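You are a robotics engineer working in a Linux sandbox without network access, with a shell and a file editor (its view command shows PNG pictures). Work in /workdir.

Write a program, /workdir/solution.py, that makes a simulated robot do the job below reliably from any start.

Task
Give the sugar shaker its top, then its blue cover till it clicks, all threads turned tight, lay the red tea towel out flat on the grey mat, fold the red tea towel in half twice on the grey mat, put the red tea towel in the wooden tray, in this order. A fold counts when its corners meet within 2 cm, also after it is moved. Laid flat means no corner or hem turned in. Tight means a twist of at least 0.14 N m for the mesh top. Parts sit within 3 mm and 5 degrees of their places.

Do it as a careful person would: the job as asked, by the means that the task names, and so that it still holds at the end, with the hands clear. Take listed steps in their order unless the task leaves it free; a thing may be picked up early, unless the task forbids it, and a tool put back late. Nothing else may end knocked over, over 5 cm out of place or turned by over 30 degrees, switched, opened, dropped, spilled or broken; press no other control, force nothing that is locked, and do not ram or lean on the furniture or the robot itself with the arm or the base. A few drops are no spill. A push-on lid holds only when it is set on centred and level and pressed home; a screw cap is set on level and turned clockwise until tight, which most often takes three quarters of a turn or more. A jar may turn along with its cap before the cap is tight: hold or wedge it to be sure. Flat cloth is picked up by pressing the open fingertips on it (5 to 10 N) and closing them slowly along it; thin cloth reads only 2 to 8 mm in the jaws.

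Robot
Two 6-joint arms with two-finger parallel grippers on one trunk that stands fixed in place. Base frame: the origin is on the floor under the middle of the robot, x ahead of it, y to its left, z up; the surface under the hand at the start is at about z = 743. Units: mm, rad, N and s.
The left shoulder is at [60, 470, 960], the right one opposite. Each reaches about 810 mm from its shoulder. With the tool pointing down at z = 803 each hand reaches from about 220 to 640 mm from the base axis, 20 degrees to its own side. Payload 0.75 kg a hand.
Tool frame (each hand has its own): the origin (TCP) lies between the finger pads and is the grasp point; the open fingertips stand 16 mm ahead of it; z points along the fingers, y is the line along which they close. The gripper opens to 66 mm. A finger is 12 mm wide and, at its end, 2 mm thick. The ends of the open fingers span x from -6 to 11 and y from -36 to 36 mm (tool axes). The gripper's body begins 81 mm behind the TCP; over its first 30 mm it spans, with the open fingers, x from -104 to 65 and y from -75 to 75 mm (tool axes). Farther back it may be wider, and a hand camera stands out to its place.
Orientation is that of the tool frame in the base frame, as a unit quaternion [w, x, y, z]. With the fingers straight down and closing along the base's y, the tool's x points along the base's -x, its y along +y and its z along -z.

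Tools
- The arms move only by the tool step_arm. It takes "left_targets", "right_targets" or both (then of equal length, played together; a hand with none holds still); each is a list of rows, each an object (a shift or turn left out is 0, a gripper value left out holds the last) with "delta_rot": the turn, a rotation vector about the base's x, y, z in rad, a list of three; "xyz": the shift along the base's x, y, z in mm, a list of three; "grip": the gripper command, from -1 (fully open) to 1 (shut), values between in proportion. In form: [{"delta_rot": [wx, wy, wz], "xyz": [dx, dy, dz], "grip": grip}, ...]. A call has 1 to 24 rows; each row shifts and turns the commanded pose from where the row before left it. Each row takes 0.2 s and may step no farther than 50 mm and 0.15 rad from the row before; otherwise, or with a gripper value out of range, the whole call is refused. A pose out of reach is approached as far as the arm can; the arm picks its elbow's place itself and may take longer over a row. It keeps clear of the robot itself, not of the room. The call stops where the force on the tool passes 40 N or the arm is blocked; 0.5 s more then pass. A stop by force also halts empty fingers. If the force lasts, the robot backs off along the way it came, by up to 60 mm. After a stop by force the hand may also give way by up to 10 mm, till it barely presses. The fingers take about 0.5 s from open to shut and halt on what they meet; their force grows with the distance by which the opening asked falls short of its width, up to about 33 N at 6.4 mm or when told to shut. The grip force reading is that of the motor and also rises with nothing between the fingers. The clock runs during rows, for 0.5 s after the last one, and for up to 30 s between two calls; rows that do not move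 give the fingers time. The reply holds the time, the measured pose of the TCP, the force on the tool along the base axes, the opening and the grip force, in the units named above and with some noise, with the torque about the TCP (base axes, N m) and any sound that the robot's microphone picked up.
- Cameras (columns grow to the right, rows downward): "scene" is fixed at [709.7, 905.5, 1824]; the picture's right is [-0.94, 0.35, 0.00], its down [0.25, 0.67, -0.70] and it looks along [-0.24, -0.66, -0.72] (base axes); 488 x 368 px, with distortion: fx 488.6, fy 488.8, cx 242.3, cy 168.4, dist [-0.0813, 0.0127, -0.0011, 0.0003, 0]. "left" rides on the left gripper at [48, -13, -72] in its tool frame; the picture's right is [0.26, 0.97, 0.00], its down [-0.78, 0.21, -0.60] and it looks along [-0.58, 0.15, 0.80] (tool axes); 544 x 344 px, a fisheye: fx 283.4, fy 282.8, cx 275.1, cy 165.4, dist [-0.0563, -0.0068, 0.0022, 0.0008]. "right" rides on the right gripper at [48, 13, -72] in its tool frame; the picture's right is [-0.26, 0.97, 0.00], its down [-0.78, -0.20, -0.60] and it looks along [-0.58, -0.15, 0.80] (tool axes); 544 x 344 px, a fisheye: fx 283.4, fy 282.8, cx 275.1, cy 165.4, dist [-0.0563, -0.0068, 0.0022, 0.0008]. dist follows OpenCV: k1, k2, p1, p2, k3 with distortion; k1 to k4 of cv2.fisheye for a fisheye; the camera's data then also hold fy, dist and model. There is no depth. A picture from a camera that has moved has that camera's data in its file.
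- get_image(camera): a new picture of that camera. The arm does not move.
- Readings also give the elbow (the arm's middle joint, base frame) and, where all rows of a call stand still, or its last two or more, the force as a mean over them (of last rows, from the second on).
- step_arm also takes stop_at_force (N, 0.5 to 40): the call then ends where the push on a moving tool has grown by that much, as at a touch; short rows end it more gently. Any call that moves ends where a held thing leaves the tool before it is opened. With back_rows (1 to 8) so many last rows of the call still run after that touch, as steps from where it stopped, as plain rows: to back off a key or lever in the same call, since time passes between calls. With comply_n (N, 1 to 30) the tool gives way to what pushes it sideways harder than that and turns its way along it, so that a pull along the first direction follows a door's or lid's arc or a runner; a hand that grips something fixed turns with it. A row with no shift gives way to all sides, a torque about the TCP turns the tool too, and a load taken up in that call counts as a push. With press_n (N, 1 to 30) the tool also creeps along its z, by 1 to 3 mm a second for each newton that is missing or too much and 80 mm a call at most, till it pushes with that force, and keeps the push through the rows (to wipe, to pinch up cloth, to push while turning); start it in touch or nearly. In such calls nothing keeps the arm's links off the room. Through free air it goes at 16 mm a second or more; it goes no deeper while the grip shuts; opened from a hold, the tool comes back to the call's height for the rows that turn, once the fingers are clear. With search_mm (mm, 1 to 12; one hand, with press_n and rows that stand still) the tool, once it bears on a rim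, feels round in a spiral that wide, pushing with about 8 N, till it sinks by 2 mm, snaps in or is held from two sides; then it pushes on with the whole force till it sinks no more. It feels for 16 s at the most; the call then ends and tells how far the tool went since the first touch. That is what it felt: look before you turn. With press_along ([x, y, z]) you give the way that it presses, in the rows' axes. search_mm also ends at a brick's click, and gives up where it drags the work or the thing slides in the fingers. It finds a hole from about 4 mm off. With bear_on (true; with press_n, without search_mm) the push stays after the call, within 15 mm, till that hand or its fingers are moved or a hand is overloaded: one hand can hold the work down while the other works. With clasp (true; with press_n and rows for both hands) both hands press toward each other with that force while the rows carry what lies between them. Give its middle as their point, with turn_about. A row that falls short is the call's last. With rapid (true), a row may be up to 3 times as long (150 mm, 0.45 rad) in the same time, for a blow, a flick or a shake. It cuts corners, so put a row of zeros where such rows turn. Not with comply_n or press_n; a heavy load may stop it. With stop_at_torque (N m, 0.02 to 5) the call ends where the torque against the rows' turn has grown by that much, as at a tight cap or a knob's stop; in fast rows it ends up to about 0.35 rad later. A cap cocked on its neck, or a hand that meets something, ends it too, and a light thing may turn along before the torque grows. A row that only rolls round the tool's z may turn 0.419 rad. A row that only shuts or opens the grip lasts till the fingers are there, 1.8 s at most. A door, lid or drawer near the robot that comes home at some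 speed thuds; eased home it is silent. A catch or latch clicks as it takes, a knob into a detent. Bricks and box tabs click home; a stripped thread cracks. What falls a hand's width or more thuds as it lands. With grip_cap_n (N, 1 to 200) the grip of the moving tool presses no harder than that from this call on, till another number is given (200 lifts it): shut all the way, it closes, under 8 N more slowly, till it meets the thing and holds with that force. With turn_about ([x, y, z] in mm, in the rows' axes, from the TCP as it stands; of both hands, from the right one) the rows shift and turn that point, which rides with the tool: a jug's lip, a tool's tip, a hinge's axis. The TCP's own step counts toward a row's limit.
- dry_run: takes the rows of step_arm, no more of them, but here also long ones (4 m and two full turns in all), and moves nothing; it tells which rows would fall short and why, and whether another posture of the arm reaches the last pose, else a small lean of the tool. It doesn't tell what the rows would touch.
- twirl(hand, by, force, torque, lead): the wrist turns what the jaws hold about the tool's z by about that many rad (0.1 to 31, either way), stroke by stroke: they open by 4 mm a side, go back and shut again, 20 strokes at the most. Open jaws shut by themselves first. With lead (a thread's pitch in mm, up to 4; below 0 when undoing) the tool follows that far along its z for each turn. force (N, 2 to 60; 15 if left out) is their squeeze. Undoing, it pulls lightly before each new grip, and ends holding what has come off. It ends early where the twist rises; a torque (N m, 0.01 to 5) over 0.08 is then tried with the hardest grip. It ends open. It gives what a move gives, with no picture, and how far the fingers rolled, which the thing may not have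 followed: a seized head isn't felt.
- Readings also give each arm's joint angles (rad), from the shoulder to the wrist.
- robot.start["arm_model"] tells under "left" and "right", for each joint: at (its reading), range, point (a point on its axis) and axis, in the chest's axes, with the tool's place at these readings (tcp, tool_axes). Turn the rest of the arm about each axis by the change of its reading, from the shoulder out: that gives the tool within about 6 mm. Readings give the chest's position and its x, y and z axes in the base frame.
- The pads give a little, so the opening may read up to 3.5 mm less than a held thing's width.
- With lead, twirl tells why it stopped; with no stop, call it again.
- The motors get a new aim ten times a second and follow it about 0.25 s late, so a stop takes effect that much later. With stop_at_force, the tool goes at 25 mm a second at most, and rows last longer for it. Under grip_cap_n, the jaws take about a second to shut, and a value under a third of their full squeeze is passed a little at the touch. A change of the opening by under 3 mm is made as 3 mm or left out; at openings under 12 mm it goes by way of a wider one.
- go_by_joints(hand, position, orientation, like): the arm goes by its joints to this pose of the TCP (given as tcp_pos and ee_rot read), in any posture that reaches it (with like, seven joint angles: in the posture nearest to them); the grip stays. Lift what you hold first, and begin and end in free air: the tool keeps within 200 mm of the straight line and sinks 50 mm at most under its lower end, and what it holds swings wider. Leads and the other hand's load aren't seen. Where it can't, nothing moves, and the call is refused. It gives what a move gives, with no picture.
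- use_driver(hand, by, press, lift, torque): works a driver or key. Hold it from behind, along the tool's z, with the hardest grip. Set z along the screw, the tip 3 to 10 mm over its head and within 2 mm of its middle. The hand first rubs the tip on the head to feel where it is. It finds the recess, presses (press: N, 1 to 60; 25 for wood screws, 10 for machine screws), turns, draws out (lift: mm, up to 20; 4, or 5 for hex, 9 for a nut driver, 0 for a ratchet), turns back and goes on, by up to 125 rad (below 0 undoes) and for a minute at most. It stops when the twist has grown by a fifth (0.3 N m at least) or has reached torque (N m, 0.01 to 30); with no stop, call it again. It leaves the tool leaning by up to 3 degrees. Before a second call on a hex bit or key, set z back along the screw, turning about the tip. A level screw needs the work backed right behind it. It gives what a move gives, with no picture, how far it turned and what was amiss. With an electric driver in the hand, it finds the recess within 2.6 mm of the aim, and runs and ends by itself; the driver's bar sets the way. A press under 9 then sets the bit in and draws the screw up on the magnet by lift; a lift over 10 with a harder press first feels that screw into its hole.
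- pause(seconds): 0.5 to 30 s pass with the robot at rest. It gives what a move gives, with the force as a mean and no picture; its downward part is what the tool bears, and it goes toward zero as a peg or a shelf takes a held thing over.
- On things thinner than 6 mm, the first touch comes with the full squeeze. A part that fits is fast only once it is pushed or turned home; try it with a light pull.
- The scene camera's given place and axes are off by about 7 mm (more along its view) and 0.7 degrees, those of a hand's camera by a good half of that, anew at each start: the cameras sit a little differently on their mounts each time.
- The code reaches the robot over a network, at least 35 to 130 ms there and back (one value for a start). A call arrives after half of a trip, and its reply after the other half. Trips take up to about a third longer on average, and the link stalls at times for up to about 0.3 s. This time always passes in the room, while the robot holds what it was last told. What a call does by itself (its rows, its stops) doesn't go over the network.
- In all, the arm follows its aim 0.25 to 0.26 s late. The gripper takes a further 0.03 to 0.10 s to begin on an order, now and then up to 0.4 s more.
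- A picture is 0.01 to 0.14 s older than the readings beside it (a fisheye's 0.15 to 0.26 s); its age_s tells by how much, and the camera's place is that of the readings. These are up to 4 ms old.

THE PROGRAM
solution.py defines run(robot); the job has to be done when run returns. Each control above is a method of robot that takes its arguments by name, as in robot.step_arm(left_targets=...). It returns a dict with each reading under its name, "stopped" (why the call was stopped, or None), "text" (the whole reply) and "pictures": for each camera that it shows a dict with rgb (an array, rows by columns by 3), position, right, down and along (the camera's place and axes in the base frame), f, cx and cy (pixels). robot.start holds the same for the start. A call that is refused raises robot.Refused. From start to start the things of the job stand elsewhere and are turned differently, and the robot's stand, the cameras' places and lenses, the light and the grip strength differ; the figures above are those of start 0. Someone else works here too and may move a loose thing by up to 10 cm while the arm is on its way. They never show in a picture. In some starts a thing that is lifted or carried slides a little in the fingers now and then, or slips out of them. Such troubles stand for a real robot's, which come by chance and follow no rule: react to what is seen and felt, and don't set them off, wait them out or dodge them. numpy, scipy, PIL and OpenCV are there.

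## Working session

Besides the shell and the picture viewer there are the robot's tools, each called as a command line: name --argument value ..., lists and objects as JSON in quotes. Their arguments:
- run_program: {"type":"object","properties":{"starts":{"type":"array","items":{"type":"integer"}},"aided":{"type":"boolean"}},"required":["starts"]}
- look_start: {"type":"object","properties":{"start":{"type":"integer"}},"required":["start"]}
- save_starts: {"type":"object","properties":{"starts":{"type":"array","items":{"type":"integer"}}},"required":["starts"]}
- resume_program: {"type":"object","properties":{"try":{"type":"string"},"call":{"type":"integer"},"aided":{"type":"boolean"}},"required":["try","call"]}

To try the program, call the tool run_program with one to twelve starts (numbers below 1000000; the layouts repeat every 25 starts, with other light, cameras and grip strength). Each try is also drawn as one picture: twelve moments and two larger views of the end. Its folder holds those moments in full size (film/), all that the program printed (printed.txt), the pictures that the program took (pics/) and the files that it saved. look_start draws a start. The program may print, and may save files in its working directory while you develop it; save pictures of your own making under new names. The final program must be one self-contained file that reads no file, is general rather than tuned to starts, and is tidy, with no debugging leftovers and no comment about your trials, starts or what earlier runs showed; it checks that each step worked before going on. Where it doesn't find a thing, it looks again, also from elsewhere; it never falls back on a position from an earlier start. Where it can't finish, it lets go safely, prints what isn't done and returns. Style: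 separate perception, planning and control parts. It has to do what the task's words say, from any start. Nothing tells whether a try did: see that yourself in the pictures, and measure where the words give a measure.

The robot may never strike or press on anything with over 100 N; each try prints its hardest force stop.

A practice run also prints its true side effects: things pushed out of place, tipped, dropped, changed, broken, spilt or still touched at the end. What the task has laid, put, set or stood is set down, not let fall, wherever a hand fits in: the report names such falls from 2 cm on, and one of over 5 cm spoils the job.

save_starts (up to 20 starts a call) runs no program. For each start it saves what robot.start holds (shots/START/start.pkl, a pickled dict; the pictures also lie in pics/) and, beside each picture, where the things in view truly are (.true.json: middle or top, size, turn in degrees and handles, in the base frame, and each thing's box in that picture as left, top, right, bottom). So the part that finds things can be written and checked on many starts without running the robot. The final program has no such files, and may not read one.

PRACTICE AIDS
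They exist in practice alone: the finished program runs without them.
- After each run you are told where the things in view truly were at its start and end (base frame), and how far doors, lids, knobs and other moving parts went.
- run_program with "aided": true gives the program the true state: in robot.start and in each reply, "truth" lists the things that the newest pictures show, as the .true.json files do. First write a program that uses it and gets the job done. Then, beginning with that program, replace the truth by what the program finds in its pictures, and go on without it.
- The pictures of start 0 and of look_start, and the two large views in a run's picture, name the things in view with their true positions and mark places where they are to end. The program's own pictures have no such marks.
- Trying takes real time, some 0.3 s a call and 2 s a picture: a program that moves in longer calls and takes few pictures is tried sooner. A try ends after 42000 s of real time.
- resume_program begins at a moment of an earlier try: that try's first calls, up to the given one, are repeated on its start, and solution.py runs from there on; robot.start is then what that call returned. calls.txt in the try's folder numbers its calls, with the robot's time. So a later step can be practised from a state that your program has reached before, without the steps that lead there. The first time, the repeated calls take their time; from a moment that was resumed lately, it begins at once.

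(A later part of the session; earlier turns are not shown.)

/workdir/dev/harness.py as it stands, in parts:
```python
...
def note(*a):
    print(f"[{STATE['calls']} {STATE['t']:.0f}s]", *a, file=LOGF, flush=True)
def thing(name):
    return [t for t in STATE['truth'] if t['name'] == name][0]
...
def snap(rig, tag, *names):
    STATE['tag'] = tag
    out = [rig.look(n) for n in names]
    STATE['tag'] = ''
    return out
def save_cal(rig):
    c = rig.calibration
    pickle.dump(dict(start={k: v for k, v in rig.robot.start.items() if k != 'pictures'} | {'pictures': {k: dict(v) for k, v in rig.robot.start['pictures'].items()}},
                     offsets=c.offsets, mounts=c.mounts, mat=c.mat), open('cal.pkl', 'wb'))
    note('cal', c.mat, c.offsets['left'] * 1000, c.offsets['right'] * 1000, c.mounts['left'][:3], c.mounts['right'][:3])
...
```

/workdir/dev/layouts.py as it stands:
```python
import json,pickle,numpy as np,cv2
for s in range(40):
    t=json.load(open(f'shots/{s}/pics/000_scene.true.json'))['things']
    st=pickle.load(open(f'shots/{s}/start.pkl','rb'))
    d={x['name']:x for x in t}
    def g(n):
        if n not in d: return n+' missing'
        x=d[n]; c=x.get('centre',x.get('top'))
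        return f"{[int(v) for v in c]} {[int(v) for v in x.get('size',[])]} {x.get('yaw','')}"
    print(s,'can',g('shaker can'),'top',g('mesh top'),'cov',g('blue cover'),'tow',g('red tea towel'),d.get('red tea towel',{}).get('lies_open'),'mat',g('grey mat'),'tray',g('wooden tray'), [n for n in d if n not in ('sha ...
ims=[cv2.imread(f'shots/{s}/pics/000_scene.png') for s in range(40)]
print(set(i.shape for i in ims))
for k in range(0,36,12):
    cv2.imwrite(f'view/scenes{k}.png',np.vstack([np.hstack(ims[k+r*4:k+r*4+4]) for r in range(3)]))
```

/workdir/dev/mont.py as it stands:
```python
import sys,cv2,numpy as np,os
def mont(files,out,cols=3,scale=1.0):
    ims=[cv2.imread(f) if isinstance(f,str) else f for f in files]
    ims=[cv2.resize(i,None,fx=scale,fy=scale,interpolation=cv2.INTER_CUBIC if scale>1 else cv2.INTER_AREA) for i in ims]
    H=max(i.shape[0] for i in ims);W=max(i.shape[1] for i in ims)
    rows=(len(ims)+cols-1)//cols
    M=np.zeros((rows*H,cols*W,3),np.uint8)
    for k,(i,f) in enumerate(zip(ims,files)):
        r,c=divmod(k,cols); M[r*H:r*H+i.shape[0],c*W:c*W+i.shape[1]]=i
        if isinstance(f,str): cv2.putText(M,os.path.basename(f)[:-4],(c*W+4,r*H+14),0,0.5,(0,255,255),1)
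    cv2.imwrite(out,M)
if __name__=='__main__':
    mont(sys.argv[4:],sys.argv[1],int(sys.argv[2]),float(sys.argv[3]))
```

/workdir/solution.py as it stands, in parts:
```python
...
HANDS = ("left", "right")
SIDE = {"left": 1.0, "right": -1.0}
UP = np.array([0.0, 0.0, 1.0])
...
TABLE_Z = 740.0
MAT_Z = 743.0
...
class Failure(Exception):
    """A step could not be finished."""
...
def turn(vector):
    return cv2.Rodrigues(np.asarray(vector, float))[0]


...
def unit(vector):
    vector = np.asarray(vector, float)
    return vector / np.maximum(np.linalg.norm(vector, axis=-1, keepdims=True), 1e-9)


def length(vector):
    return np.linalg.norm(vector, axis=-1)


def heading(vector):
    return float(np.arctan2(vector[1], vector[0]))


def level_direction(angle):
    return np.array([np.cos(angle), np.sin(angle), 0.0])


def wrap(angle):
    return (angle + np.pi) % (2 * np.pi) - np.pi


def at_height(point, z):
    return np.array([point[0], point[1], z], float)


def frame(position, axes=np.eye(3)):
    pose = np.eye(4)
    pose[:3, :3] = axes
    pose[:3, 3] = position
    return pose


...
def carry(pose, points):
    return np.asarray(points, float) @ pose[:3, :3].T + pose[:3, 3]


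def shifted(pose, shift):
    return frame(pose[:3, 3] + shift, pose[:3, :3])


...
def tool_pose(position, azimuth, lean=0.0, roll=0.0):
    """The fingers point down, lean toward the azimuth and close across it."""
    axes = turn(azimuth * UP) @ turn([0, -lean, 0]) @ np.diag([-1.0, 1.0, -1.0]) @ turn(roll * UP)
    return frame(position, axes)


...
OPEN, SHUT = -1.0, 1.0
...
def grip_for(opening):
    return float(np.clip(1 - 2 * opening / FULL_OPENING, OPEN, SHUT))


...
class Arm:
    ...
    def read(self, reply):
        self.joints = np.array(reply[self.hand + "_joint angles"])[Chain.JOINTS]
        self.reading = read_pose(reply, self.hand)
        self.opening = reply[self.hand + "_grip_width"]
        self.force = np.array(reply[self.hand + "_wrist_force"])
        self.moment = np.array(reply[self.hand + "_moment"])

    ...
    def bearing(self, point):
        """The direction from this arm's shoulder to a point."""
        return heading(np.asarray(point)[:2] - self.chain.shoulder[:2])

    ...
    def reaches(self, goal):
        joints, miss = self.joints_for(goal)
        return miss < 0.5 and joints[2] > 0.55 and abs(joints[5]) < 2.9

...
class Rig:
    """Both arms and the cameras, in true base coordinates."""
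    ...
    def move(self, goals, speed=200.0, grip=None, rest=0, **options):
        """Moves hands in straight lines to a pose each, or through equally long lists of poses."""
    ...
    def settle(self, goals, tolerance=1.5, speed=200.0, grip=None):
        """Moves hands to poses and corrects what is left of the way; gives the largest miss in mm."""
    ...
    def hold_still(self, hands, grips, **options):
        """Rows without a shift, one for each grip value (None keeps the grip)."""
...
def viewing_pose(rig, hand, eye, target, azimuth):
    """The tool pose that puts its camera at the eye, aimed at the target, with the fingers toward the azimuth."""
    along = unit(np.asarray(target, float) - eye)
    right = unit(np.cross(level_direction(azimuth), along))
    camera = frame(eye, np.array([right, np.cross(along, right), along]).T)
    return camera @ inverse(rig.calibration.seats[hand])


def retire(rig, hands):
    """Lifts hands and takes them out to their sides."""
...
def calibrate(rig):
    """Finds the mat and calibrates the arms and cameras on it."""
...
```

```bash
cd /workdir && cat dev/harness.py dev/lib.py dev/show.py dev/x1.py dev/build.sh
```

```text
# ---------------------------------------------------------------- development harness
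import pickle, time, traceback, os, sys
np.set_printoptions(precision=1, suppress=True, linewidth=200)
LOOKS = []
LOGF = open('log.txt', 'w')
STATE = {'truth': None, 'calls': 0, 't': 0.0}
def note(*a):
    print(f"[{STATE['calls']} {STATE['t']:.0f}s]", *a, file=LOGF, flush=True)
def thing(name):
    return [t for t in STATE['truth'] if t['name'] == name][0]
def brief():
    out = []
    for t in STATE['truth'] or []:
        if t['name'] == 'red tea towel':
            out.append(f"towel own {np.array(t['own_corners']).astype(int).tolist()} top {t['top_z']} open {t['lies_open']}")
        elif t['name'] in ('shaker can', 'mesh top', 'blue cover'):
            out.append(f"{t['name'].split()[1]} {np.array(t['centre']).astype(int).tolist()} y{t['yaw']:.0f} t{t['tilt']}")
    return ' | '.join(out)
class Spy:
    def __init__(self, robot):
        self._r = robot; self.start = robot.start; self.Refused = robot.Refused
        STATE['truth'] = robot.start.get('truth')
    def __getattr__(self, name):
        f = getattr(self._r, name)
        def call(**kw):
            t0 = time.time()
            r = f(**kw)
            STATE['calls'] += 1; STATE['t'] = r.get('time_s', STATE['t'])
            if r.get('truth'):
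                old = {t['name']: t for t in STATE['truth'] or []}; old.update({t['name']: t for t in r['truth']}); STATE['truth'] = list(old.values())
            if name != 'get_image':
                extra = [l for l in r['text'].split('\n') if not l.startswith(('time_s', 'left_', 'right_', 'chest', 'left joints', 'right joints'))]
                opts = {k: v for k, v in kw.items() if not k.endswith('targets')}
                hands = [h for h in HANDS if h + '_targets' in kw or kw.get('hand') == h]
                note('   .', name, opts or '', [len(kw[k]) for k in kw if k.endswith('targets')], f'{time.time()-t0:.1f}s', *[f"{h[0]} p{r[h+'_tcp_pos']} F{r[h+'_wrist_force']} M{r[h+'_moment']} w{r[h+'_grip_width']} g{r[h+'_grasp_force']}" for h in hands if h+'_tcp_pos' in r], *extra)
            return r
        return call
_look = Rig.look
def _logged_look(self, name):
    c = _look(self, name)
    d = copy.copy(c).__dict__.copy(); d['rgb'] = c.rgb.astype(np.uint8); d['clear'] = c.clear > 0.5
    LOOKS.append(dict(name=name, cam=d, truth=STATE['truth'], call=STATE['calls'], tag=STATE.get('tag', ''), mat=self.calibration.mat.copy(),
                      poses={h: a.pose for h, a in self.arms.items()}, opening={h: a.opening for h, a in self.arms.items()}))
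    note('look', len(LOOKS) - 1, name, STATE.get('tag', ''), brief())
    return c
Rig.look = _logged_look
def snap(rig, tag, *names):
    STATE['tag'] = tag
    out = [rig.look(n) for n in names]
    STATE['tag'] = ''
    return out
def save_cal(rig):
    c = rig.calibration
    pickle.dump(dict(start={k: v for k, v in rig.robot.start.items() if k != 'pictures'} | {'pictures': {k: dict(v) for k, v in rig.robot.start['pictures'].items()}},
                     offsets=c.offsets, mounts=c.mounts, mat=c.mat), open('cal.pkl', 'wb'))
    note('cal', c.mat, c.offsets['left'] * 1000, c.offsets['right'] * 1000, c.mounts['left'][:3], c.mounts['right'][:3])
def resumed(robot, folder):
    d = pickle.load(open(f'/workdir/runs/{folder}/cal.pkl', 'rb'))
    robot.start = d['start']; rig = Rig(robot); c = rig.calibration
    c.offsets, c.mounts, c.mat = d['offsets'], d['mounts'], d['mat']
    rig.pause()
    for a in rig.arms.values(): a.feel_lead()
    save_cal(rig)
    return rig
def run(robot):
    try:
        experiment(Spy(robot))
    except BaseException as e:
        note(traceback.format_exc()); print('EXC', repr(e)[:200])
    finally:
        pickle.dump(LOOKS, open('looks.pkl', 'wb'))
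import glob,os
_src=''.join(open(f).read() for f in sorted(glob.glob('/workdir/src/[0-8]*.py')))
exec(compile(_src,'lib','exec'))
import pickle,json,time,sys
from mont import mont
np.set_printoptions(precision=2,suppress=True,linewidth=200)
def bgr(a): return np.clip(a[...,::-1],0,255).astype(np.uint8).copy()
def looks(run):
    L=pickle.load(open(f'/workdir/runs/{run}/looks.pkl','rb'))
    for l in L:
        c=Camera.__new__(Camera); c.__dict__.update(l['cam']); c.rgb=c.rgb.astype(np.float32); c.clear=c.clear.astype(np.float32); l['cam']=c
        l['T']={t['name']:t for t in l['truth'] or []}
    return L
def label(im,t):
    cv2.putText(im,t,(4,14),0,0.5,(0,0,0),3); cv2.putText(im,t,(4,14),0,0.5,(0,255,255),1); return im
from lib import *
# show.py run cols scale idx...
L=looks(sys.argv[1]); idx=[int(a) for a in sys.argv[4:]] or range(len(L))
ims=[]
for i in idx:
    l=L[i]; im=bgr(l['cam'].rgb)
    if 'red tea towel' in l['T']:
        for k,u in enumerate(l['cam'].project(np.array(l['T']['red tea towel']['own_corners']))):
            if abs(u).max()<2000: cv2.circle(im,tuple(u.round().astype(int)),2,(0,255,0),-1); cv2.putText(im,str(k),tuple(u.round().astype(int)+3),0,0.4,(0,255,0),1)
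    ims.append(label(im,f"{i} {l['name']} {l['tag']}"))
mont(ims,'/workdir/view/a.png',int(sys.argv[2]),float(sys.argv[3]))
def pinch(rig, hand, p, az, z, opening=36, lean=0.0):
    arm=rig.arms[hand]
    T=tool_pose(at_height(p,z+16+40),az,lean)
    m=rig.settle({hand:T},grip=grip_for(opening)); note('miss',m)
    snap(rig,'above',hand)
    m=rig.settle({hand:tool_pose(at_height(p,z+16+3),az,lean)},speed=60); note('miss',m,arm.position)
    rig.hold_still([hand],[None]*6,press_n=7); note('pressed',arm.position)
    rig.hold_still([hand],[None]*2+list(np.linspace(grip_for(opening),1,12))+[1.0]*2,press_n=7); note('closed',arm.position,arm.opening)
    snap(rig,'pinched',hand)
def experiment(robot):
    rig=Rig(robot); calibrate(rig); save_cal(rig)
    note('true mat',thing('grey mat')['top'])
    mat=at_height(rig.calibration.mat,MAT_Z)
    retire(rig,HANDS)
    snap(rig,'start','scene')
    c=np.array(thing('red tea towel')['own_corners'])
    L=rig.arms['left']
    p=c[3]+[-17,-22,0]
    pinch(rig,'left',p,0.0,TABLE_Z)
    rig.move({'left':tool_pose(at_height(p,860),0)},speed=100); snap(rig,'lift','left','scene')
    hang=mat+[-40,60,0]
    rig.move({'left':[tool_pose(at_height(p-[60,50,0],1050),-0.2,0.5),tool_pose(at_height(hang,1280),L.bearing(hang),1.3)]},speed=150)
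    eye=at_height(hang+[-130,-380,0],1020)
    rig.move({'right':viewing_pose(rig,'right',eye,at_height(hang,1000),heading(hang-eye))})
    snap(rig,'hang','left','right','scene')
    rig.pause(2); snap(rig,'hang2','right')
    retire(rig,['right'])
    a=mat+[-40,-60,0]; b=mat+[40,260,0]
    rig.move({'left':[tool_pose(at_height(a,1200),L.bearing(a),1.2),tool_pose(at_height(b,790),L.bearing(b),0.0)]},speed=150)
    rig.hold_still(['left'],[OPEN]*2)
    rig.move({'left':tool_pose(at_height(b,950),L.bearing(b))})
    eye=mat+[-60,60,340]
    rig.move({'left':viewing_pose(rig,'left',eye,mat+[10,0,0],0)})
    snap(rig,'laid','left','scene')
#!/bin/bash
cd /workdir
if [ -z "$1" ]; then cat src/*.py > solution.py; else cat src/[0-8]*.py dev/harness.py dev/$1.py > solution.py; fi
python3 -c "import ast;ast.parse(open('solution.py').read())" && date
```

```bash
cd /workdir/dev && python3 show.py 006_start0 3 1.0 && cat ../runs/006_start0/log.txt | cut -c1-260 | tail -50
```

```text
[1 3s]    . step_arm  [12, 12] 3.4s l p[340.9, 595.4, 1015.2] F[-5.6, -2.1, -2.5] M[0.02, -0.19, 0.01] w65.9 g0.2 r p[338.4, -595.3, 1018.1] F[-5.7, 2.1, -2.9] M[0.08, 0.19, -0.03] w65.9 g0.0
[2 4s]    . pause {'seconds': 0.5} [] 1.2s
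[4 9s]    . step_arm  [20, 20] 5.2s l p[437.8, 223.6, 1006.8] F[-7.0, 5.4, -3.2] M[-0.09, -0.04, 0.0] w65.9 g0.0 r p[441.0, -374.0, 1002.4] F[-6.6, -2.6, -3.8] M[-0.01, -0.17, -0.05] w65.9 g0.0
[7 12s]    . step_arm  [12, 12] 5.4s l p[299.9, 179.5, 931.0] F[7.9, -3.6, -0.8] M[0.12, 0.15, -0.18] w65.9 g0.0 r p[298.4, -326.4, 933.8] F[7.0, 1.4, -0.7] M[-0.03, 0.2, 0.17] w65.9 g0.0
[10 15s]    . step_arm  [8, 8] 3.4s l p[255.5, 81.7, 1000.3] F[-3.5, 9.0, -3.4] M[-0.25, -0.03, -0.04] w65.9 g0.1 r p[254.3, -233.6, 999.4] F[-3.9, -5.8, -2.9] M[0.2, -0.12, 0.02] w65.9 g0.1
[13 17s]    . step_arm  [10, 10] 3.6s l p[327.2, 72.4, 887.5] F[0.5, -1.2, 2.8] M[0.16, 0.1, 0.12] w65.9 g0.0 r p[326.9, -218.6, 886.2] F[0.0, 0.6, 3.6] M[-0.17, 0.09, -0.13] w65.9 g0.1
[16 20s]    . step_arm  [8, 8] 2.3s l p[383.8, 113.4, 986.2] F[-0.2, -0.3, -4.1] M[-0.16, -0.12, -0.04] w65.9 g0.1 r p[382.9, -263.7, 988.0] F[-0.3, 0.0, -4.3] M[0.12, -0.11, 0.06] w65.9 g0.1
[19 22s]    . step_arm  [8, 8] 2.8s l p[410.3, 125.4, 883.3] F[0.5, -1.1, 3.1] M[0.16, 0.15, -0.01] w65.9 g0.0 r p[411.3, -273.0, 879.4] F[-5.2, -2.4, 1.1] M[-0.1, 0.16, 0.04] w65.9 g0.1
[22 25s]    . step_arm  [7, 7] 2.3s l p[454.5, 185.8, 929.3] F[-10.2, 4.9, -1.9] M[-0.02, -0.21, 0.01] w65.9 g0.0 r p[455.0, -336.0, 930.2] F[-9.4, -1.6, -0.8] M[0.0, -0.22, -0.02] w65.9 g0.1
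[24 25s] cal [443.2 -59.4   0. ] [ 0.8 -4.4  3.1  5.2 -4.7 56.9] [-1.2  0.2  2.3  5.5 -5.7 20.1] [ 0.5  0.9 -5.6] [-3.2 -4.4 16.2]
[24 25s] true mat [443.0, -60.0, 743.0]
[25 32s]    . step_arm  [15, 15] 7.0s l p[337.7, 597.4, 1017.4] F[0.0, -0.6, -3.5] M[0.03, -0.19, 0.0] w65.9 g0.1 r p[336.1, -598.2, 1022.0] F[1.0, 0.2, -5.3] M[-0.01, -0.09, -0.03] w65.9 g0.2
[26 33s]    . pause {'seconds': 0.5} [] 1.1s
[27 33s] look 0 scene start can [610, -385, 781] y-101 t0 | top [704, -457, 750] y-82 t0 | cover [725, 241, 746] y-55 t0 | towel own [[390, 315, 742], [424, 227, 741], [496, 242, 770], [512, 443, 741]] top 804.0 open 0.26
[28 36s]    . step_arm  [11] 2.9s l p[493.9, 424.4, 794.5] F[-6.4, 1.1, 2.1] M[-0.03, 0.25, 0.04] w35.9 g0.1
[29 37s]    . step_arm  [3] 1.4s l p[495.6, 422.6, 794.7] F[5.0, -0.4, -1.7] M[0.04, 0.21, -0.05] w35.9 g0.0
[29 37s] miss 1.0261867213890583
[30 37s] look 1 left above can [610, -385, 781] y-101 t0 | top [704, -457, 750] y-82 t0 | cover [725, 241, 746] y-55 t0 | towel own [[390, 315, 742], [424, 227, 741], [496, 242, 770], [512, 443, 741]] top 804.0 open 0.26
[31 39s]    . step_arm  [5] 3.9s l p[496.6, 421.0, 759.4] F[2.3, -0.5, 4.3] M[0.07, 0.23, 0.02] w35.9 g0.1
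[32 40s]    . step_arm  [3] 5.1s l p[496.3, 421.1, 759.2] F[-0.7, 0.5, 5.6] M[-0.02, -0.15, 0.02] w35.9 g0.0
[33 41s]    . step_arm  [3] 4.6s l p[495.6, 421.6, 759.1] F[2.2, -0.4, 6.2] M[-0.01, -0.25, 0.05] w35.9 g0.1
[34 42s]    . step_arm  [3] 4.7s l p[495.3, 421.9, 759.0] F[4.8, -0.8, 8.1] M[0.16, 0.02, -0.07] w35.9 g0.1
[34 42s] miss 1.4817460918259375 [495.7 420.8 760.3]
[35 44s]    . step_arm {'press_n': 7} [6] 7.2s l p[495.4, 421.9, 758.9] F[2.2, -1.7, 9.4] M[0.16, 0.19, -0.04] w35.9 g0.1
[35 44s] pressed [495.8 420.8 760.2]
[36 48s]    . step_arm {'press_n': 7} [16] 18.1s l p[495.6, 424.9, 758.6] F[4.0, 0.7, 11.3] M[0.0, 0.08, 0.03] w2.0 g33.1
[36 48s] closed [496.1 423.8 759.9] 2.0
[37 50s]    . pause {'seconds': 0.5} [] 5.4s
[38 50s] look 2 left pinched can [610, -385, 781] y-101 t0 | top [704, -457, 750] y-82 t0 | cover [725, 241, 746] y-55 t0 | towel own [[390, 315, 742], [424, 227, 741], [504, 247, 767], [511, 440, 741]] top 804.0 open 0.25
[39 52s]    . step_arm  [6] 7.9s l p[512.3, 420.6, 878.8] F[-1.0, 1.1, -4.0] M[0.07, -0.22, -0.02] w2.0 g33.4
[40 53s]    . pause {'seconds': 0.5} [] 3.8s
[41 53s] look 3 left lift can [610, -385, 781] y-101 t0 | top [704, -457, 750] y-82 t0 | cover [725, 241, 746] y-55 t0 | towel own [[390, 315, 742], [423, 227, 741], [586, 317, 741], [530, 433, 828]] top 877.0 open 0.23
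[42 53s] look 4 scene lift can [610, -385, 781] y-101 t0 | top [704, -457, 750] y-82 t0 | cover [725, 241, 746] y-55 t0 | towel own [[390, 315, 742], [423, 227, 741], [586, 317, 741], [531, 433, 828]] top 877.0 open 0.23
[43 58s]    . step_arm  [22] 20.0s l p[405.7, 0.9, 1276.4] F[-4.1, 7.0, -6.2] M[0.16, 0.19, 0.01] w2.0 g33.2
[44 62s]    . step_arm  [15] 12.6s r p[300.0, -298.2, 1008.2] F[-0.3, -0.2, 3.7] M[-0.04, 0.13, 0.11] w65.9 g0.1
[45 63s]    . pause {'seconds': 0.5} [] 3.5s
[46 63s] look 5 left hang can [610, -385, 781] y-101 t0 | top [704, -457, 750] y-82 t0 | cover [725, 241, 746] y-55 t0 | towel own [[380, 15, 899], [442, -13, 852], [409, -48, 1109], [460, -22, 1264]] top 1305.0 open 0.13
[47 63s] look 6 right hang can [610, -385, 781] y-101 t0 | top [704, -457, 750] y-82 t0 | cover [725, 241, 746] y-55 t0 | towel own [[381, 16, 899], [442, -14, 852], [409, -49, 1109], [460, -22, 1264]] top 1305.0 open 0.13
[48 63s] look 7 scene hang can [610, -385, 781] y-101 t0 | top [704, -457, 750] y-82 t0 | cover [725, 241, 746] y-55 t0 | towel own [[383, 16, 899], [443, -14, 852], [410, -49, 1109], [460, -22, 1264]] top 1305.0 open 0.13
[49 66s]    . pause {'seconds': 2} [] 8.4s
[50 66s] look 8 right hang2 can [610, -385, 781] y-101 t0 | top [704, -457, 750] y-82 t0 | cover [725, 241, 746] y-55 t0 | towel own [[380, 15, 899], [443, -6, 852], [410, -46, 1108], [460, -22, 1264]] top 1305.0 open 0.13
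[51 70s]    . step_arm  [16] 11.8s r p[340.0, -598.4, 1021.8] F[-6.2, 2.4, -3.6] M[-0.02, -0.16, 0.02] w65.9 g0.1
[52 75s]    . step_arm  [23] 20.3s l p[482.2, 200.6, 791.8] F[-8.1, 4.3, 1.7] M[-0.16, -0.18, -0.02] w2.0 g32.8
[53 77s]    . step_arm  [2] 6.8s l p[482.8, 200.6, 790.7] F[3.3, -2.2, 0.5] M[0.14, 0.15, 0.03] w65.9 g0.1
[54 79s]    . step_arm  [5] 1.9s l p[481.0, 204.0, 946.1] F[-0.6, 0.1, -4.7] M[-0.15, -0.15, 0.0] w65.9 g0.0
[55 80s]    . step_arm  [6] 2.5s l p[424.6, 71.3, 978.8] F[-3.8, 3.6, -0.9] M[-0.11, -0.16, 0.03] w65.9 g0.1 left hand out of reach, approached as far as the arm can: row 4 (row 4: the arm is stretched; short by 9.0 mm and 0.017 rad)
[56 81s]    . pause {'seconds': 0.5} [] 1.3s
[57 81s] look 9 left laid can [610, -385, 781] y-101 t0 | top [704, -457, 750] y-82 t0 | cover [725, 241, 746] y-55 t0 | towel own [[406, 1, 744], [445, -157, 744], [467, 28, 746], [499, 202, 741]] top 793.0 open 0.34
[58 81s] look 10 scene laid can [610, -385, 781] y-101 t0 | top [704, -457, 750] y-82 t0 | cover [725, 241, 746] y-55 t0 | towel own [[406, 1, 744], [445, -157, 744], [467, 28, 746], [499, 202, 741]] top 793.0 open 0.34
```

View /workdir/start0/pics/000_scene.png

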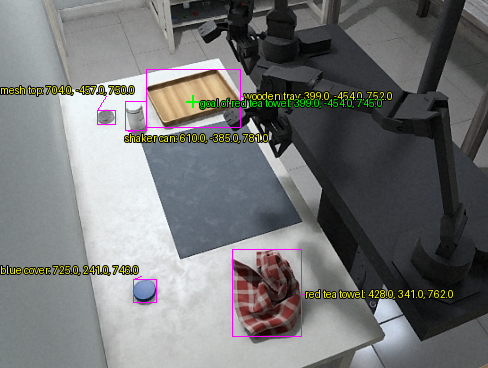

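View /workdir/view/a.png

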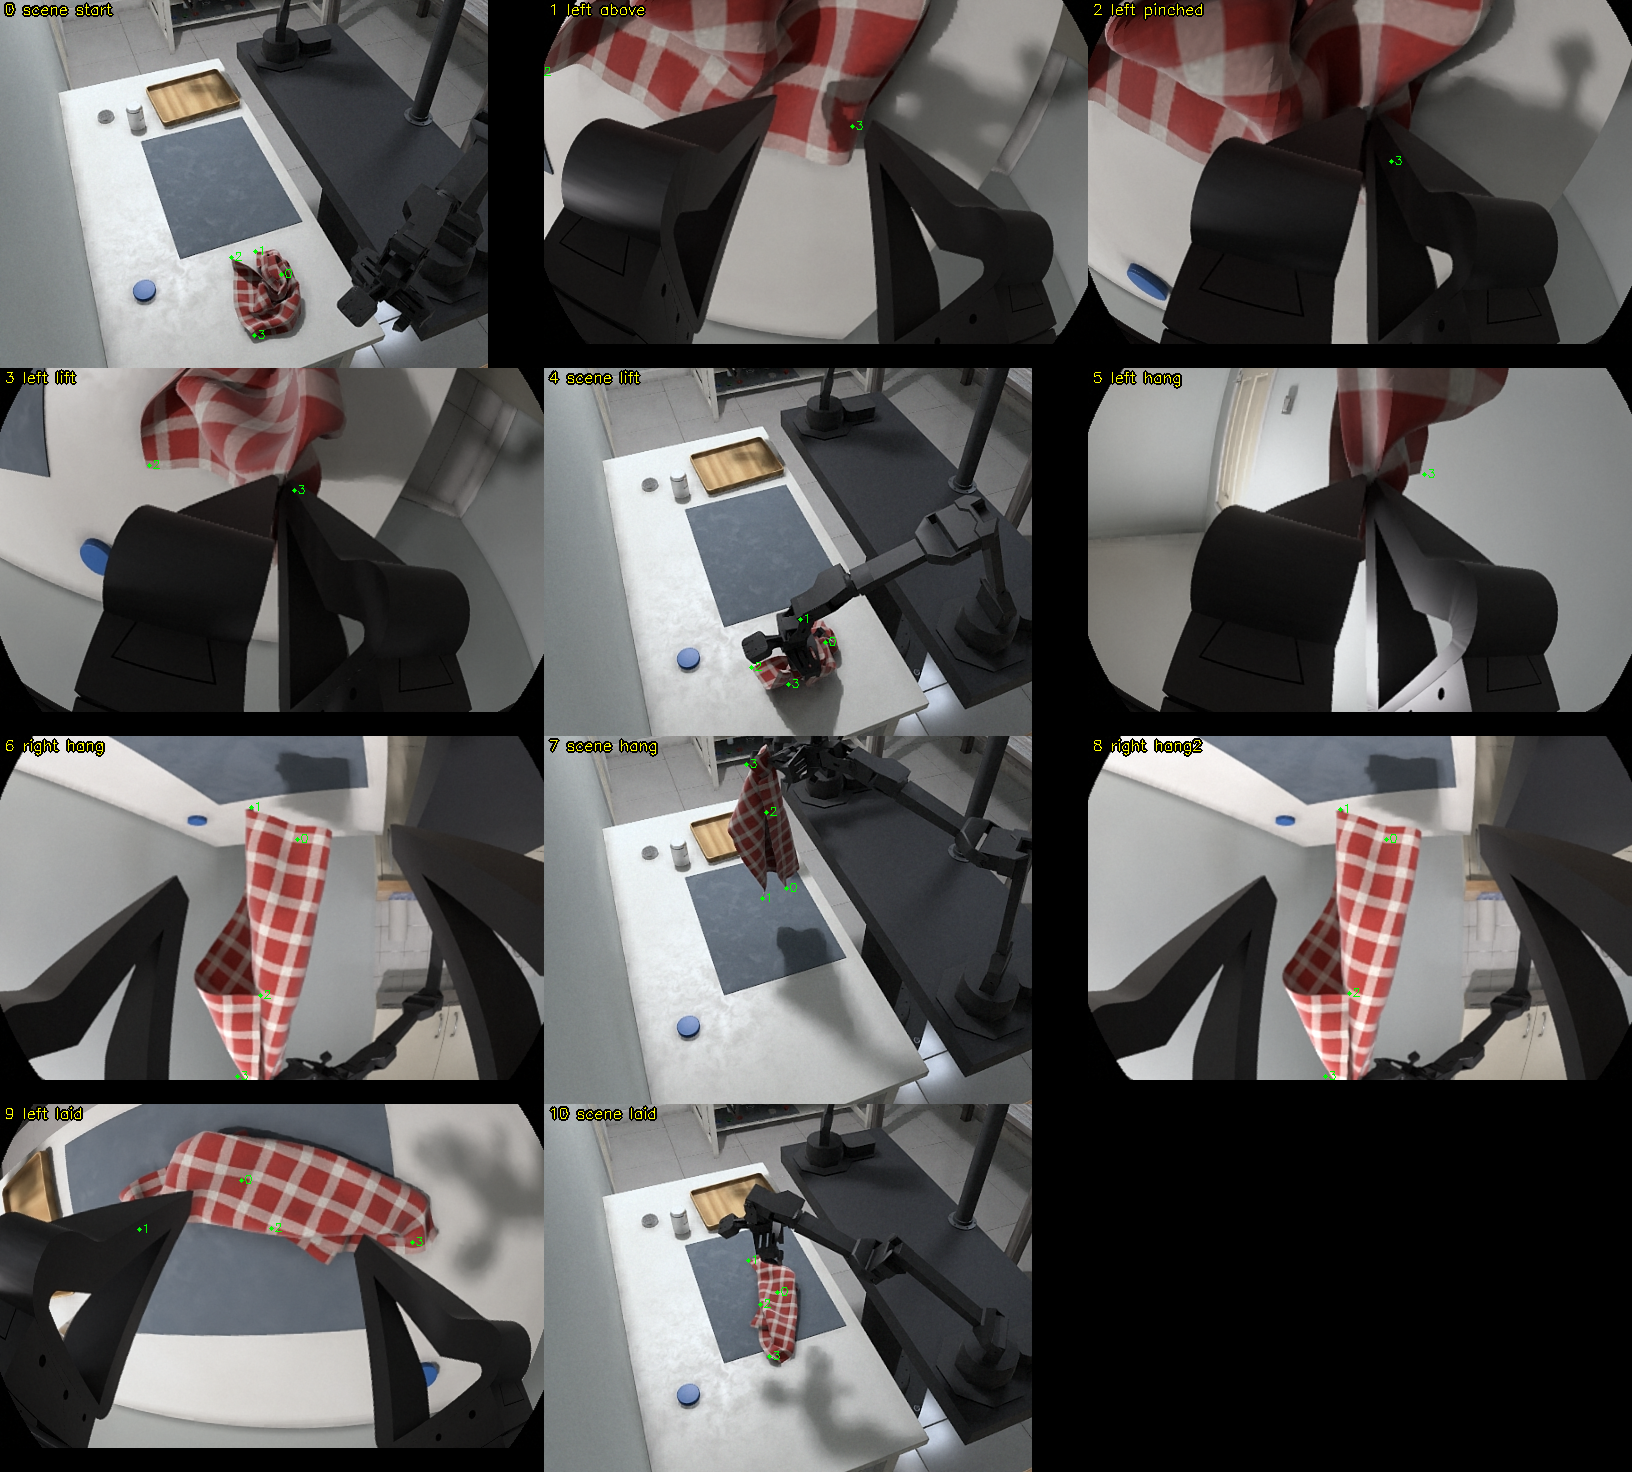

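```bash
cd /workdir && cat shots/0/pics/000_scene.true.json | python3 -c "
import json,sys
d=json.load(sys.stdin)
print(json.dumps(d)[:3500])"; ls runs/006_start0 runs/006_start0/*/ | head -60; cat runs/006_start0/calls.txt | head
```

```text
{"time_s": 0.0, "things": [{"name": "shaker can", "centre": [610.0, -385.0, 781.0], "size": [54.0, 54.0, 82.0], "yaw": -101.0, "tilt": 0, "foot_top_z": [740.0, 822.0], "box": [125, 101, 146, 130]}, {"name": "mesh top", "centre": [704.0, -457.0, 750.0], "size": [56.0, 56.0, 21.0], "yaw": -82.0, "tilt": 0, "foot_top_z": [740.0, 761.0], "box": [97, 110, 115, 124]}, {"name": "blue cover", "centre": [725.0, 241.0, 746.0], "size": [56.0, 56.0, 13.0], "yaw": -55.0, "tilt": 0, "foot_top_z": [740.0, 753.0], "box": [133, 279, 156, 302]}, {"name": "red tea towel", "centre": [428.0, 341.0, 762.0], "corners": [[376.0, 246.0, 752.0], [496.0, 242.0, 770.0], [521.0, 443.0, 760.0], [427.0, 458.0, 741.0]], "top_z": 804.0, "own_corners": [[390.0, 315.0, 742.0], [424.0, 227.0, 741.0], [496.0, 242.0, 770.0], [512.0, 443.0, 741.0]], "lies_open": 0.26, "box": [232, 249, 301, 336]}, {"name": "grey mat", "top": [443.0, -60.0, 743.0], "size": [480.0, 350.0], "yaw": -90.0}, {"name": "linen tray", "top": [399.0, -454.0, 745.0], "size": [210.0, 270.0], "yaw": -86.0}, {"name": "wooden tray", "centre": [399.0, -454.0, 752.0], "size": [220.0, 280.0, 25.0], "yaw": -86.0, "tilt": 0, "foot_top_z": [740.0, 765.0], "box": [146, 69, 240, 127]}]}
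runs/006_start0:
cal.pkl
calls.txt
film
film.png
log.txt
looks.pkl
pics
printed.txt
solution.py

runs/006_start0/film/:
00_0s.png
01_12s.png
02_17s.png
03_32s.png
04_33s.png
05_44s.png
06_50s.png
07_58s.png
08_63s.png
09_75s.png
10_80s.png
11_81s.png

runs/006_start0/pics/:
000_left.json
000_left.png
000_right.json
000_right.png
000_scene.json
000_scene.png
003_scene.json
003_scene.png
005_left.json
005_left.png
006_right.json
006_right.png
009_left.json
009_left.png
010_right.json
010_right.png
012_left.json
012_left.png
013_right.json
013_right.png
016_left.json
016_left.png
017_right.json
017_right.png
019_left.json
019_left.png
020_right.json
020_right.png
022_left.json
022_left.png
023_right.json
023_right.png
026_left.json
026_left.png
1 3.0 s step_arm
2 4.1 s pause
3 4.2 s get_image
4 8.9 s step_arm
5 9.0 s get_image
6 9.1 s get_image
7 12.1 s step_arm
8 12.2 s get_image
9 12.4 s get_image
10 14.6 s step_arm
```

```bash
cd /workdir && cat > dev/clothx.py <<'EOF'
TIP = np.array([3.0, 0.0, 15.0])
def variant():
    import re
    m = re.search(r'start(\d+)', os.getcwd())
    if m: return int(m.group(1))
    import json
    c = thing('shaker can')['centre']
    for k in range(25):
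        t = [t for t in json.load(open(f'/workdir/shots/{k}/pics/000_scene.true.json'))['things'] if t['name'] == 'shaker can']
        if t and length(np.array(t[0]['centre']) - c) < 2: return k
def corners():
    return np.array(thing('red tea towel')['own_corners'], float)
def by_tip(point, axes):
    return frame(np.asarray(point, float) - axes @ TIP, axes)
def tip_of(arm):
    return carry(arm.pose, TIP)
def pinch_pose(arm, point, closing):
    azs = sorted([closing + np.pi / 2, closing - np.pi / 2], key=lambda a: abs(wrap(a - arm.bearing(point))))
    for lean in np.arange(0, 0.9, 0.05):
        pose = by_tip(point, tool_pose(point, azs[0], lean)[:3, :3])
        if arm.reaches(pose) and arm.reaches(shifted(pose, 50 * UP)):
            return pose
    raise Failure('pinch out of reach')
def leaned(arm, point, axes, least=0.0):
    axis = np.cross(level_direction(arm.bearing(point)), UP)
    for lean in np.arange(least, 1.7, 0.05):
        pose = by_tip(point, turn(axis * lean) @ axes)
        if arm.reaches(pose):
            return pose
    raise Failure(f'out of reach {point}')
def pinch(rig, goals, opening=36, press=7, look=()):
    """goals: hand -> (point, closing)"""
    poses = {h: pinch_pose(rig.arms[h], *g) for h, g in goals.items()}
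    rig.move({h: [leaned(rig.arms[h], at_height(tip_of(rig.arms[h]), max(tip_of(rig.arms[h])[2], 860)), rig.arms[h].pose[:3, :3]), shifted(p, UP * 50)] for h, p in poses.items()}, grip=grip_for(opening))
    rig.settle({h: shifted(p, UP * 25) for h, p in poses.items()}, tolerance=2.5, speed=120)
    for h, p in poses.items():
        rig.move({h: p}, speed=60)
        rig.hold_still([h], [None] * 4, press_n=press); note('pressed', tip_of(rig.arms[h]), 'aim', goals[h][0])
        if look: snap(rig, 'pressed', *[h if n == 'own' else n for n in look])
        rig.hold_still([h], [None] + list(np.linspace(grip_for(opening), 1, 8)) + [1.0] * 2, press_n=press); note('closed', tip_of(rig.arms[h]), rig.arms[h].opening)
        if look: snap(rig, 'closed', *[h if n == 'own' else n for n in look])
    return {h: p[:3, :3] for h, p in poses.items()}
def go(rig, paths, axes, speed=150, least=0.0, **kw):
    return rig.move({h: [leaned(rig.arms[h], p, axes[h], least) for p in path] for h, path in paths.items()}, speed=speed, **kw)
def let_go(rig, hands, opening=30):
    rig.hold_still(hands, [grip_for(opening)] * 2)
    rig.move({h: leaned(rig.arms[h], tip_of(rig.arms[h]) + 70 * UP, rig.arms[h].pose[:3, :3]) for h in hands}, speed=120)
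def overview(rig, tag):
    mat = at_height(rig.calibration.mat, MAT_Z)
    goals = {}
    for h in HANDS:
        eye = mat + [-150, SIDE[h] * 170, 300]; target = mat + [-30, SIDE[h] * 60, 0]
        goals[h] = viewing_pose(rig, h, eye, target, rig.arms[h].bearing(eye) * 0.5)
    rig.move(goals, grip=OPEN, rest=3)
    return snap(rig, tag, 'left', 'right', 'scene')
EOF
cat > dev/x2.py <<'EOF'
def experiment(robot):
    note(os.getcwd()); v = variant(); note('variant', v)
    rig = Rig(robot); calibrate(rig); save_cal(rig)
    mat = at_height(rig.calibration.mat, MAT_Z)
    retire(rig, HANDS)
    snap(rig, 'start', 'scene')
    c = corners(); L, R = rig.arms['left'], rig.arms['right']
    first = [3, 1, 2][v % 3]
    middle = np.array(thing('red tea towel')['centre'])
    inward = unit(at_height(middle - c[first], 0))
    p = at_height(c[first] + inward * (5 if first == 3 else 18), TABLE_Z + 2)
    axes = pinch(rig, {'left': (p, heading(inward) + (np.pi / 2 if v % 2 else 0))}, look=['own'])
    hang = np.array([390, -30, MAT_Z + 530.0])
    axes = {'left': tool_pose(hang, L.bearing(hang))[:3, :3]}
    go(rig, {'left': [at_height(p, 900), at_height((p + hang) / 2, 1150), hang]}, axes)
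    snap(rig, 'hang', 'scene')
    note('grip', tip_of(L), length(corners() - tip_of(L)))
    go(rig, {'left': [hang + [0, 20, -70], hang + [0, 170, -200], hang + [0, 330, -330]]}, axes)
    eye = np.array([330, -130, 980.0])
    rig.move({'right': viewing_pose(rig, 'right', eye, [390, 0, MAT_Z], R.bearing(eye))}, rest=3)
    snap(rig, 'tail', 'right', 'scene')
    c = corners(); tail = (first + 2) % 4
    inward = unit(at_height(tip_of(L) - c[tail], 0))
    p = at_height(c[tail] + inward * 20, MAT_Z + 2)
    pinch(rig, {'right': (p, heading(inward) + (np.pi / 2 if v % 2 else 0))}, look=['own'])
    axes = {h: tool_pose(mat, 0.0)[:3, :3] for h in HANDS}
    half = 215
    def both(x, z, half): return {h: mat + [x, SIDE[h] * half, z] for h in HANDS}
    def path(*ps): return {h: [q[h] for q in ps] for h in HANDS}
    rig.move({'right': shifted(R.pose, 40 * UP)}, speed=100)
    go(rig, path(both(-30, 250, 190), both(0, 320, half)), axes, least=0.3)
    snap(rig, 'diagonal', 'scene'); note('grips', *[length(corners() - tip_of(a)) for a in (L, R)], L.opening, R.opening)
    go(rig, path(both(100, 270, half), both(60, 190, half), both(-120, 30, half), both(-150, 8, half)), axes, least=0.3)
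    let_go(rig, HANDS)
    overview(rig, 'triangle')
    c = corners()
    # long edges: (1,2) and (3,0)
    pairs = [(1, 2), (3, 0)]
    pair = max(pairs, key=lambda ab: length(c[ab[0]] - c[ab[1]]) + 0 * c[list(ab), 2].sum())
    pair = sorted(pair, key=lambda k: -c[k, 1]); note('pair', pair)
    goals = {}
    for h, k in zip(HANDS, pair):
        inward = unit(unit(at_height(c[(k + 1) % 4] - c[k], 0)) + unit(at_height(c[(k - 1) % 4] - c[k], 0)))
        goals[h] = (at_height(c[k] + inward * 20, MAT_Z + 2), heading(inward) + (np.pi / 2 if v % 2 else 0))
    pinch(rig, goals, look=['own'])
    rig.move({h: shifted(rig.arms[h].pose, 40 * UP) for h in HANDS}, speed=100)
    half = 180
    go(rig, path(both(-30, 250, 165), both(0, 360, half)), axes, least=0.3)
    snap(rig, 'edge', 'scene'); note('grips', *[length(corners() - tip_of(a)) for a in (L, R)], L.opening, R.opening)
    go(rig, path(both(130, 300, half), both(110, 230, half), both(-100, 30, half), both(-135, 8, half)), axes, least=0.3)
    snap(rig, 'down', 'scene')
    let_go(rig, HANDS)
    overview(rig, 'flat')
EOF
cat > dev/build.sh <<'EOF'
#!/bin/bash
cd /workdir
if [ -z "$1" ]; then cat src/*.py > solution.py; else cat src/[0-8]*.py dev/harness.py $(for n in "$@"; do echo dev/$n.py; done) > solution.py; fi
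python3 -c "import ast;ast.parse(open('solution.py').read())" && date
EOF
dev/build.sh clothx x2; python3 dev/layouts.py 2>/dev/null | head -30
```

```text
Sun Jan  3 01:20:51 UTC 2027
0 can [610, -385, 781] [54, 54, 82] -101.0 top [704, -457, 750] [56, 56, 21] -82.0 cov [725, 241, 746] [56, 56, 13] -55.0 tow [428, 341, 762] []  0.26 mat [443, -60, 743] [480, 350] -90.0 tray [399, -454, 752] [220, 280, 25] -86.0 []
1 can [684, -273, 781] [54, 54, 82] -67.0 top [651, -395, 750] [56, 56, 21] -125.0 cov [712, 243, 746] [56, 56, 13] -71.0 tow [428, 441, 762] []  0.26 mat [443, 40, 743] [480, 350] -90.0 tray [411, -356, 752] [220, 280, 25] -89.0 ['tea towel']
2 can [715, -313, 781] [54, 54, 82] -80.0 top [632, -450, 750] [56, 56, 21] -73.0 cov [704, 202, 746] [56, 56, 13] -128.0 tow [428, 341, 762] []  0.26 mat [443, -60, 743] [480, 350] -90.0 tray [414, -475, 752] [220, 280, 25] -89.0 ['tea towel']
3 can [628, -389, 781] [54, 54, 82] -90.0 top [660, -480, 750] [56, 56, 21] -121.0 cov [703, 241, 746] [56, 56, 13] -70.0 tow [428, 341, 762] []  0.26 mat [443, -60, 743] [480, 350] -90.0 tray [422, -446, 752] [220, 280, 25] -89.0 ['tea towel']
4 can [657, -384, 781] [54, 54, 82] -100.0 top [618, -460, 750] [56, 56, 21] -96.0 cov [580, 264, 746] [56, 56, 13] -94.0 tow [428, 341, 762] []  0.26 mat [443, -60, 743] [480, 350] -90.0 tray [414, -473, 752] [220, 280, 25] -92.0 []
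5 can [658, -365, 781] [54, 54, 82] -97.0 top [626, -483, 750] [56, 56, 21] -113.0 cov [661, 194, 746] [56, 56, 13] -85.0 tow [428, 341, 762] []  0.26 mat [443, -60, 743] [480, 350] -90.0 tray [414, -457, 752] [220, 280, 25] -94.0 ['tea towel']
6 can [650, -357, 781] [54, 54, 82] -68.0 top [637, -458, 750] [56, 56, 21] -71.0 cov [563, 267, 746] [56, 56, 13] -122.0 tow [428, 341, 762] []  0.26 mat [443, -60, 743] [480, 350] -90.0 tray [409, -456, 752] [220, 280, 25] -93.0 []
7 can [717, -346, 781] [54, 54, 82] -123.0 top [654, -431, 750] [56, 56, 21] -84.0 cov [570, 299, 746] [56, 56, 13] -76.0 tow [428, 341, 762] []  0.26 mat [443, -60, 743] [480, 350] -90.0 tray [402, -469, 752] [220, 280, 25] -86.0 []
8 can [701, -293, 781] [54, 54, 82] -64.0 top [611, -383, 750] [56, 56, 21] -90.0 cov [599, 270, 746] [56, 56, 13] -71.0 tow [428, 341, 762] []  0.26 mat [443, -60, 743] [480, 350] -90.0 tray [403, -449, 752] [220, 280, 25] -90.0 ['tea towel']
9 can [617, -393, 781] [54, 54, 82] -74.0 top [700, -420, 750] [56, 56, 21] -77.0 cov [665, 281, 746] [56, 56, 13] -110.0 tow [428, 341, 762] []  0.26 mat [443, -60, 743] [480, 350] -90.0 tray [403, -433, 752] [220, 280, 25] -90.0 []
10 can [689, -367, 781] [54, 54, 82] -113.0 top [706, -465, 750] [56, 56, 21] -90.0 cov [607, 295, 746] [56, 56, 13] -61.0 tow [428, 341, 762] []  0.26 mat [443, -60, 743] [480, 350] -90.0 tray [408, -473, 752] [220, 280, 25] -100.0 []
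11 can [625, -351, 781] [54, 54, 82] -95.0 top [605, -514, 750] [56, 56, 21] -123.0 cov [568, 251, 746] [56, 56, 13] -97.0 tow [428, 341, 762] []  0.26 mat [443, -60, 743] [480, 350] -90.0 tray [408, -452, 752] [220, 280, 25] -91.0 ['tea towel']
12 can [699, -238, 781] [54, 54, 82] -120.0 top [630, -412, 750] [56, 56, 21] -67.0 cov [736, 317, 746] [56, 56, 13] -56.0 tow [428, 441, 762] []  0.26 mat [443, 40, 743] [480, 350] -90.0 tray [407, -376, 752] [220, 280, 25] -85.0 ['tea towel']
13 can [654, -432, 781] [54, 54, 82] -89.0 top [772, -417, 750] [56, 56, 21] -102.0 cov [660, 257, 746] [56, 56, 13] -61.0 tow [478, 291, 762] []  0.26 mat [493, -110, 743] [480, 350] -90.0 tray [463, -532, 752] [220, 280, 25] -91.0 []
14 can [638, -397, 781] [54, 54, 82] -61.0 top [623, -489, 750] [56, 56, 21] -87.0 cov [679, 137, 746] [56, 56, 13] -98.0 tow [428, 341, 762] []  0.26 mat [443, -60, 743] [480, 350] -90.0 tray [405, -459, 752] [220, 280, 25] -96.0 ['tea towel']
15 can [699, -345, 781] [54, 54, 82] -62.0 top [674, -456, 750] [56, 56, 21] -102.0 cov [594, 268, 746] [56, 56, 13] -63.0 tow [428, 341, 762] []  0.26 mat [443, -60, 743] [480, 350] -90.0 tray [419, -444, 752] [220, 280, 25] -93.0 []
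16 can [717, -352, 781] [54, 54, 82] -85.0 top [639, -351, 750] [56, 56, 21] -95.0 cov [575, 277, 746] [56, 56, 13] -89.0 tow [428, 341, 762] []  0.26 mat [443, -60, 743] [480, 350] -90.0 tray [414, -444, 752] [220, 280, 25] -85.0 []
17 can [686, -259, 781] [54, 54, 82] -70.0 top [601, -469, 750] [56, 56, 21] -103.0 cov [678, 161, 746] [56, 56, 13] -104.0 tow [428, 341, 762] []  0.26 mat [443, -60, 743] [480, 350] -90.0 tray [408, -430, 752] [220, 280, 25] -90.0 ['tea towel']
18 can [714, -275, 781] [54, 54, 82] -123.0 top [622, -385, 750] [56, 56, 21] -88.0 cov [656, 218, 746] [56, 56, 13] -59.0 tow [428, 341, 762] []  0.26 mat [443, -60, 743] [480, 350] -90.0 tray [409, -445, 752] [220, 280, 25] -93.0 ['tea towel']
19 can [636, -298, 781] [54, 54, 82] -121.0 top [736, -350, 750] [56, 56, 21] -62.0 cov [707, 240, 746] [56, 56, 13] -79.0 tow [428, 441, 762] []  0.26 mat [443, 40, 743] [480, 350] -90.0 tray [423, -376, 752] [220, 280, 25] -89.0 ['tea towel']
20 can [713, -286, 781] [54, 54, 82] -63.0 top [676, -445, 750] [56, 56, 21] -63.0 cov [566, 233, 746] [56, 56, 13] -100.0 tow [428, 341, 762] []  0.26 mat [443, -60, 743] [480, 350] -90.0 tray [418, -440, 752] [220, 280, 25] -91.0 []
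21 can [643, -390, 781] [54, 54, 82] -58.0 top [677, -487, 750] [56, 56, 21] -103.0 cov [694, 235, 746] [56, 56, 13] -61.0 tow [428, 341, 762] []  0.26 mat [443, -60, 743] [480, 350] -90.0 tray [408, -450, 752] [220, 280, 25] -99.0 ['tea towel']
22 can [729, -315, 781] [54, 54, 82] -100.0 top [608, -394, 750] [56, 56, 21] -77.0 cov [681, 227, 746] [56, 56, 13] -100.0 tow [428, 341, 762] []  0.26 mat [443, -60, 743] [480, 350] -90.0 tray [409, -454, 752] [220, 280, 25] -86.0 ['tea towel']
23 can [667, -305, 781] [54, 54, 82] -79.0 top [660, -407, 750] [56, 56, 21] -76.0 cov [691, 243, 746] [56, 56, 13] -72.0 tow [428, 441, 762] []  0.26 mat [443, 40, 743] [480, 350] -90.0 tray wooden tray missing ['tea towel']
24 can [734, -231, 781] [54, 54, 82] -65.0 top [631, -424, 750] [56, 56, 21] -67.0 cov [731, 278, 746] [56, 56, 13] -120.0 tow [428, 441, 762] []  0.26 mat [443, 40, 743] [480, 350] -90.0 tray [415, -365, 752] [220, 280, 25] -85.0 ['tea towel']
25 can [610, -385, 781] [54, 54, 82] -101.0 top [704, -457, 750] [56, 56, 21] -82.0 cov [725, 241, 746] [56, 56, 13] -55.0 tow [428, 341, 762] []  0.26 mat [443, -60, 743] [480, 350] -90.0 tray [399, -454, 752] [220, 280, 25] -86.0 ['tea towel']
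26 can [684, -273, 781] [54, 54, 82] -67.0 top [651, -395, 750] [56, 56, 21] -125.0 cov [712, 243, 746] [56, 56, 13] -71.0 tow [428, 441, 762] []  0.26 mat [443, 40, 743] [480, 350] -90.0 tray [411, -356, 752] [220, 280, 25] -89.0 ['tea towel']
27 can [715, -313, 781] [54, 54, 82] -80.0 top [632, -450, 750] [56, 56, 21] -73.0 cov [704, 202, 746] [56, 56, 13] -128.0 tow [428, 341, 762] []  0.26 mat [443, -60, 743] [480, 350] -90.0 tray [414, -475, 752] [220, 280, 25] -89.0 ['tea towel']
28 can [628, -389, 781] [54, 54, 82] -90.0 top [660, -480, 750] [56, 56, 21] -121.0 cov [703, 241, 746] [56, 56, 13] -70.0 tow [428, 341, 762] []  0.26 mat [443, -60, 743] [480, 350] -90.0 tray [422, -446, 752] [220, 280, 25] -89.0 ['tea towel']
29 can [657, -384, 781] [54, 54, 82] -100.0 top [618, -460, 750] [56, 56, 21] -96.0 cov [580, 264, 746] [56, 56, 13] -94.0 tow [428, 341, 762] []  0.26 mat [443, -60, 743] [480, 350] -90.0 tray wooden tray missing []
```

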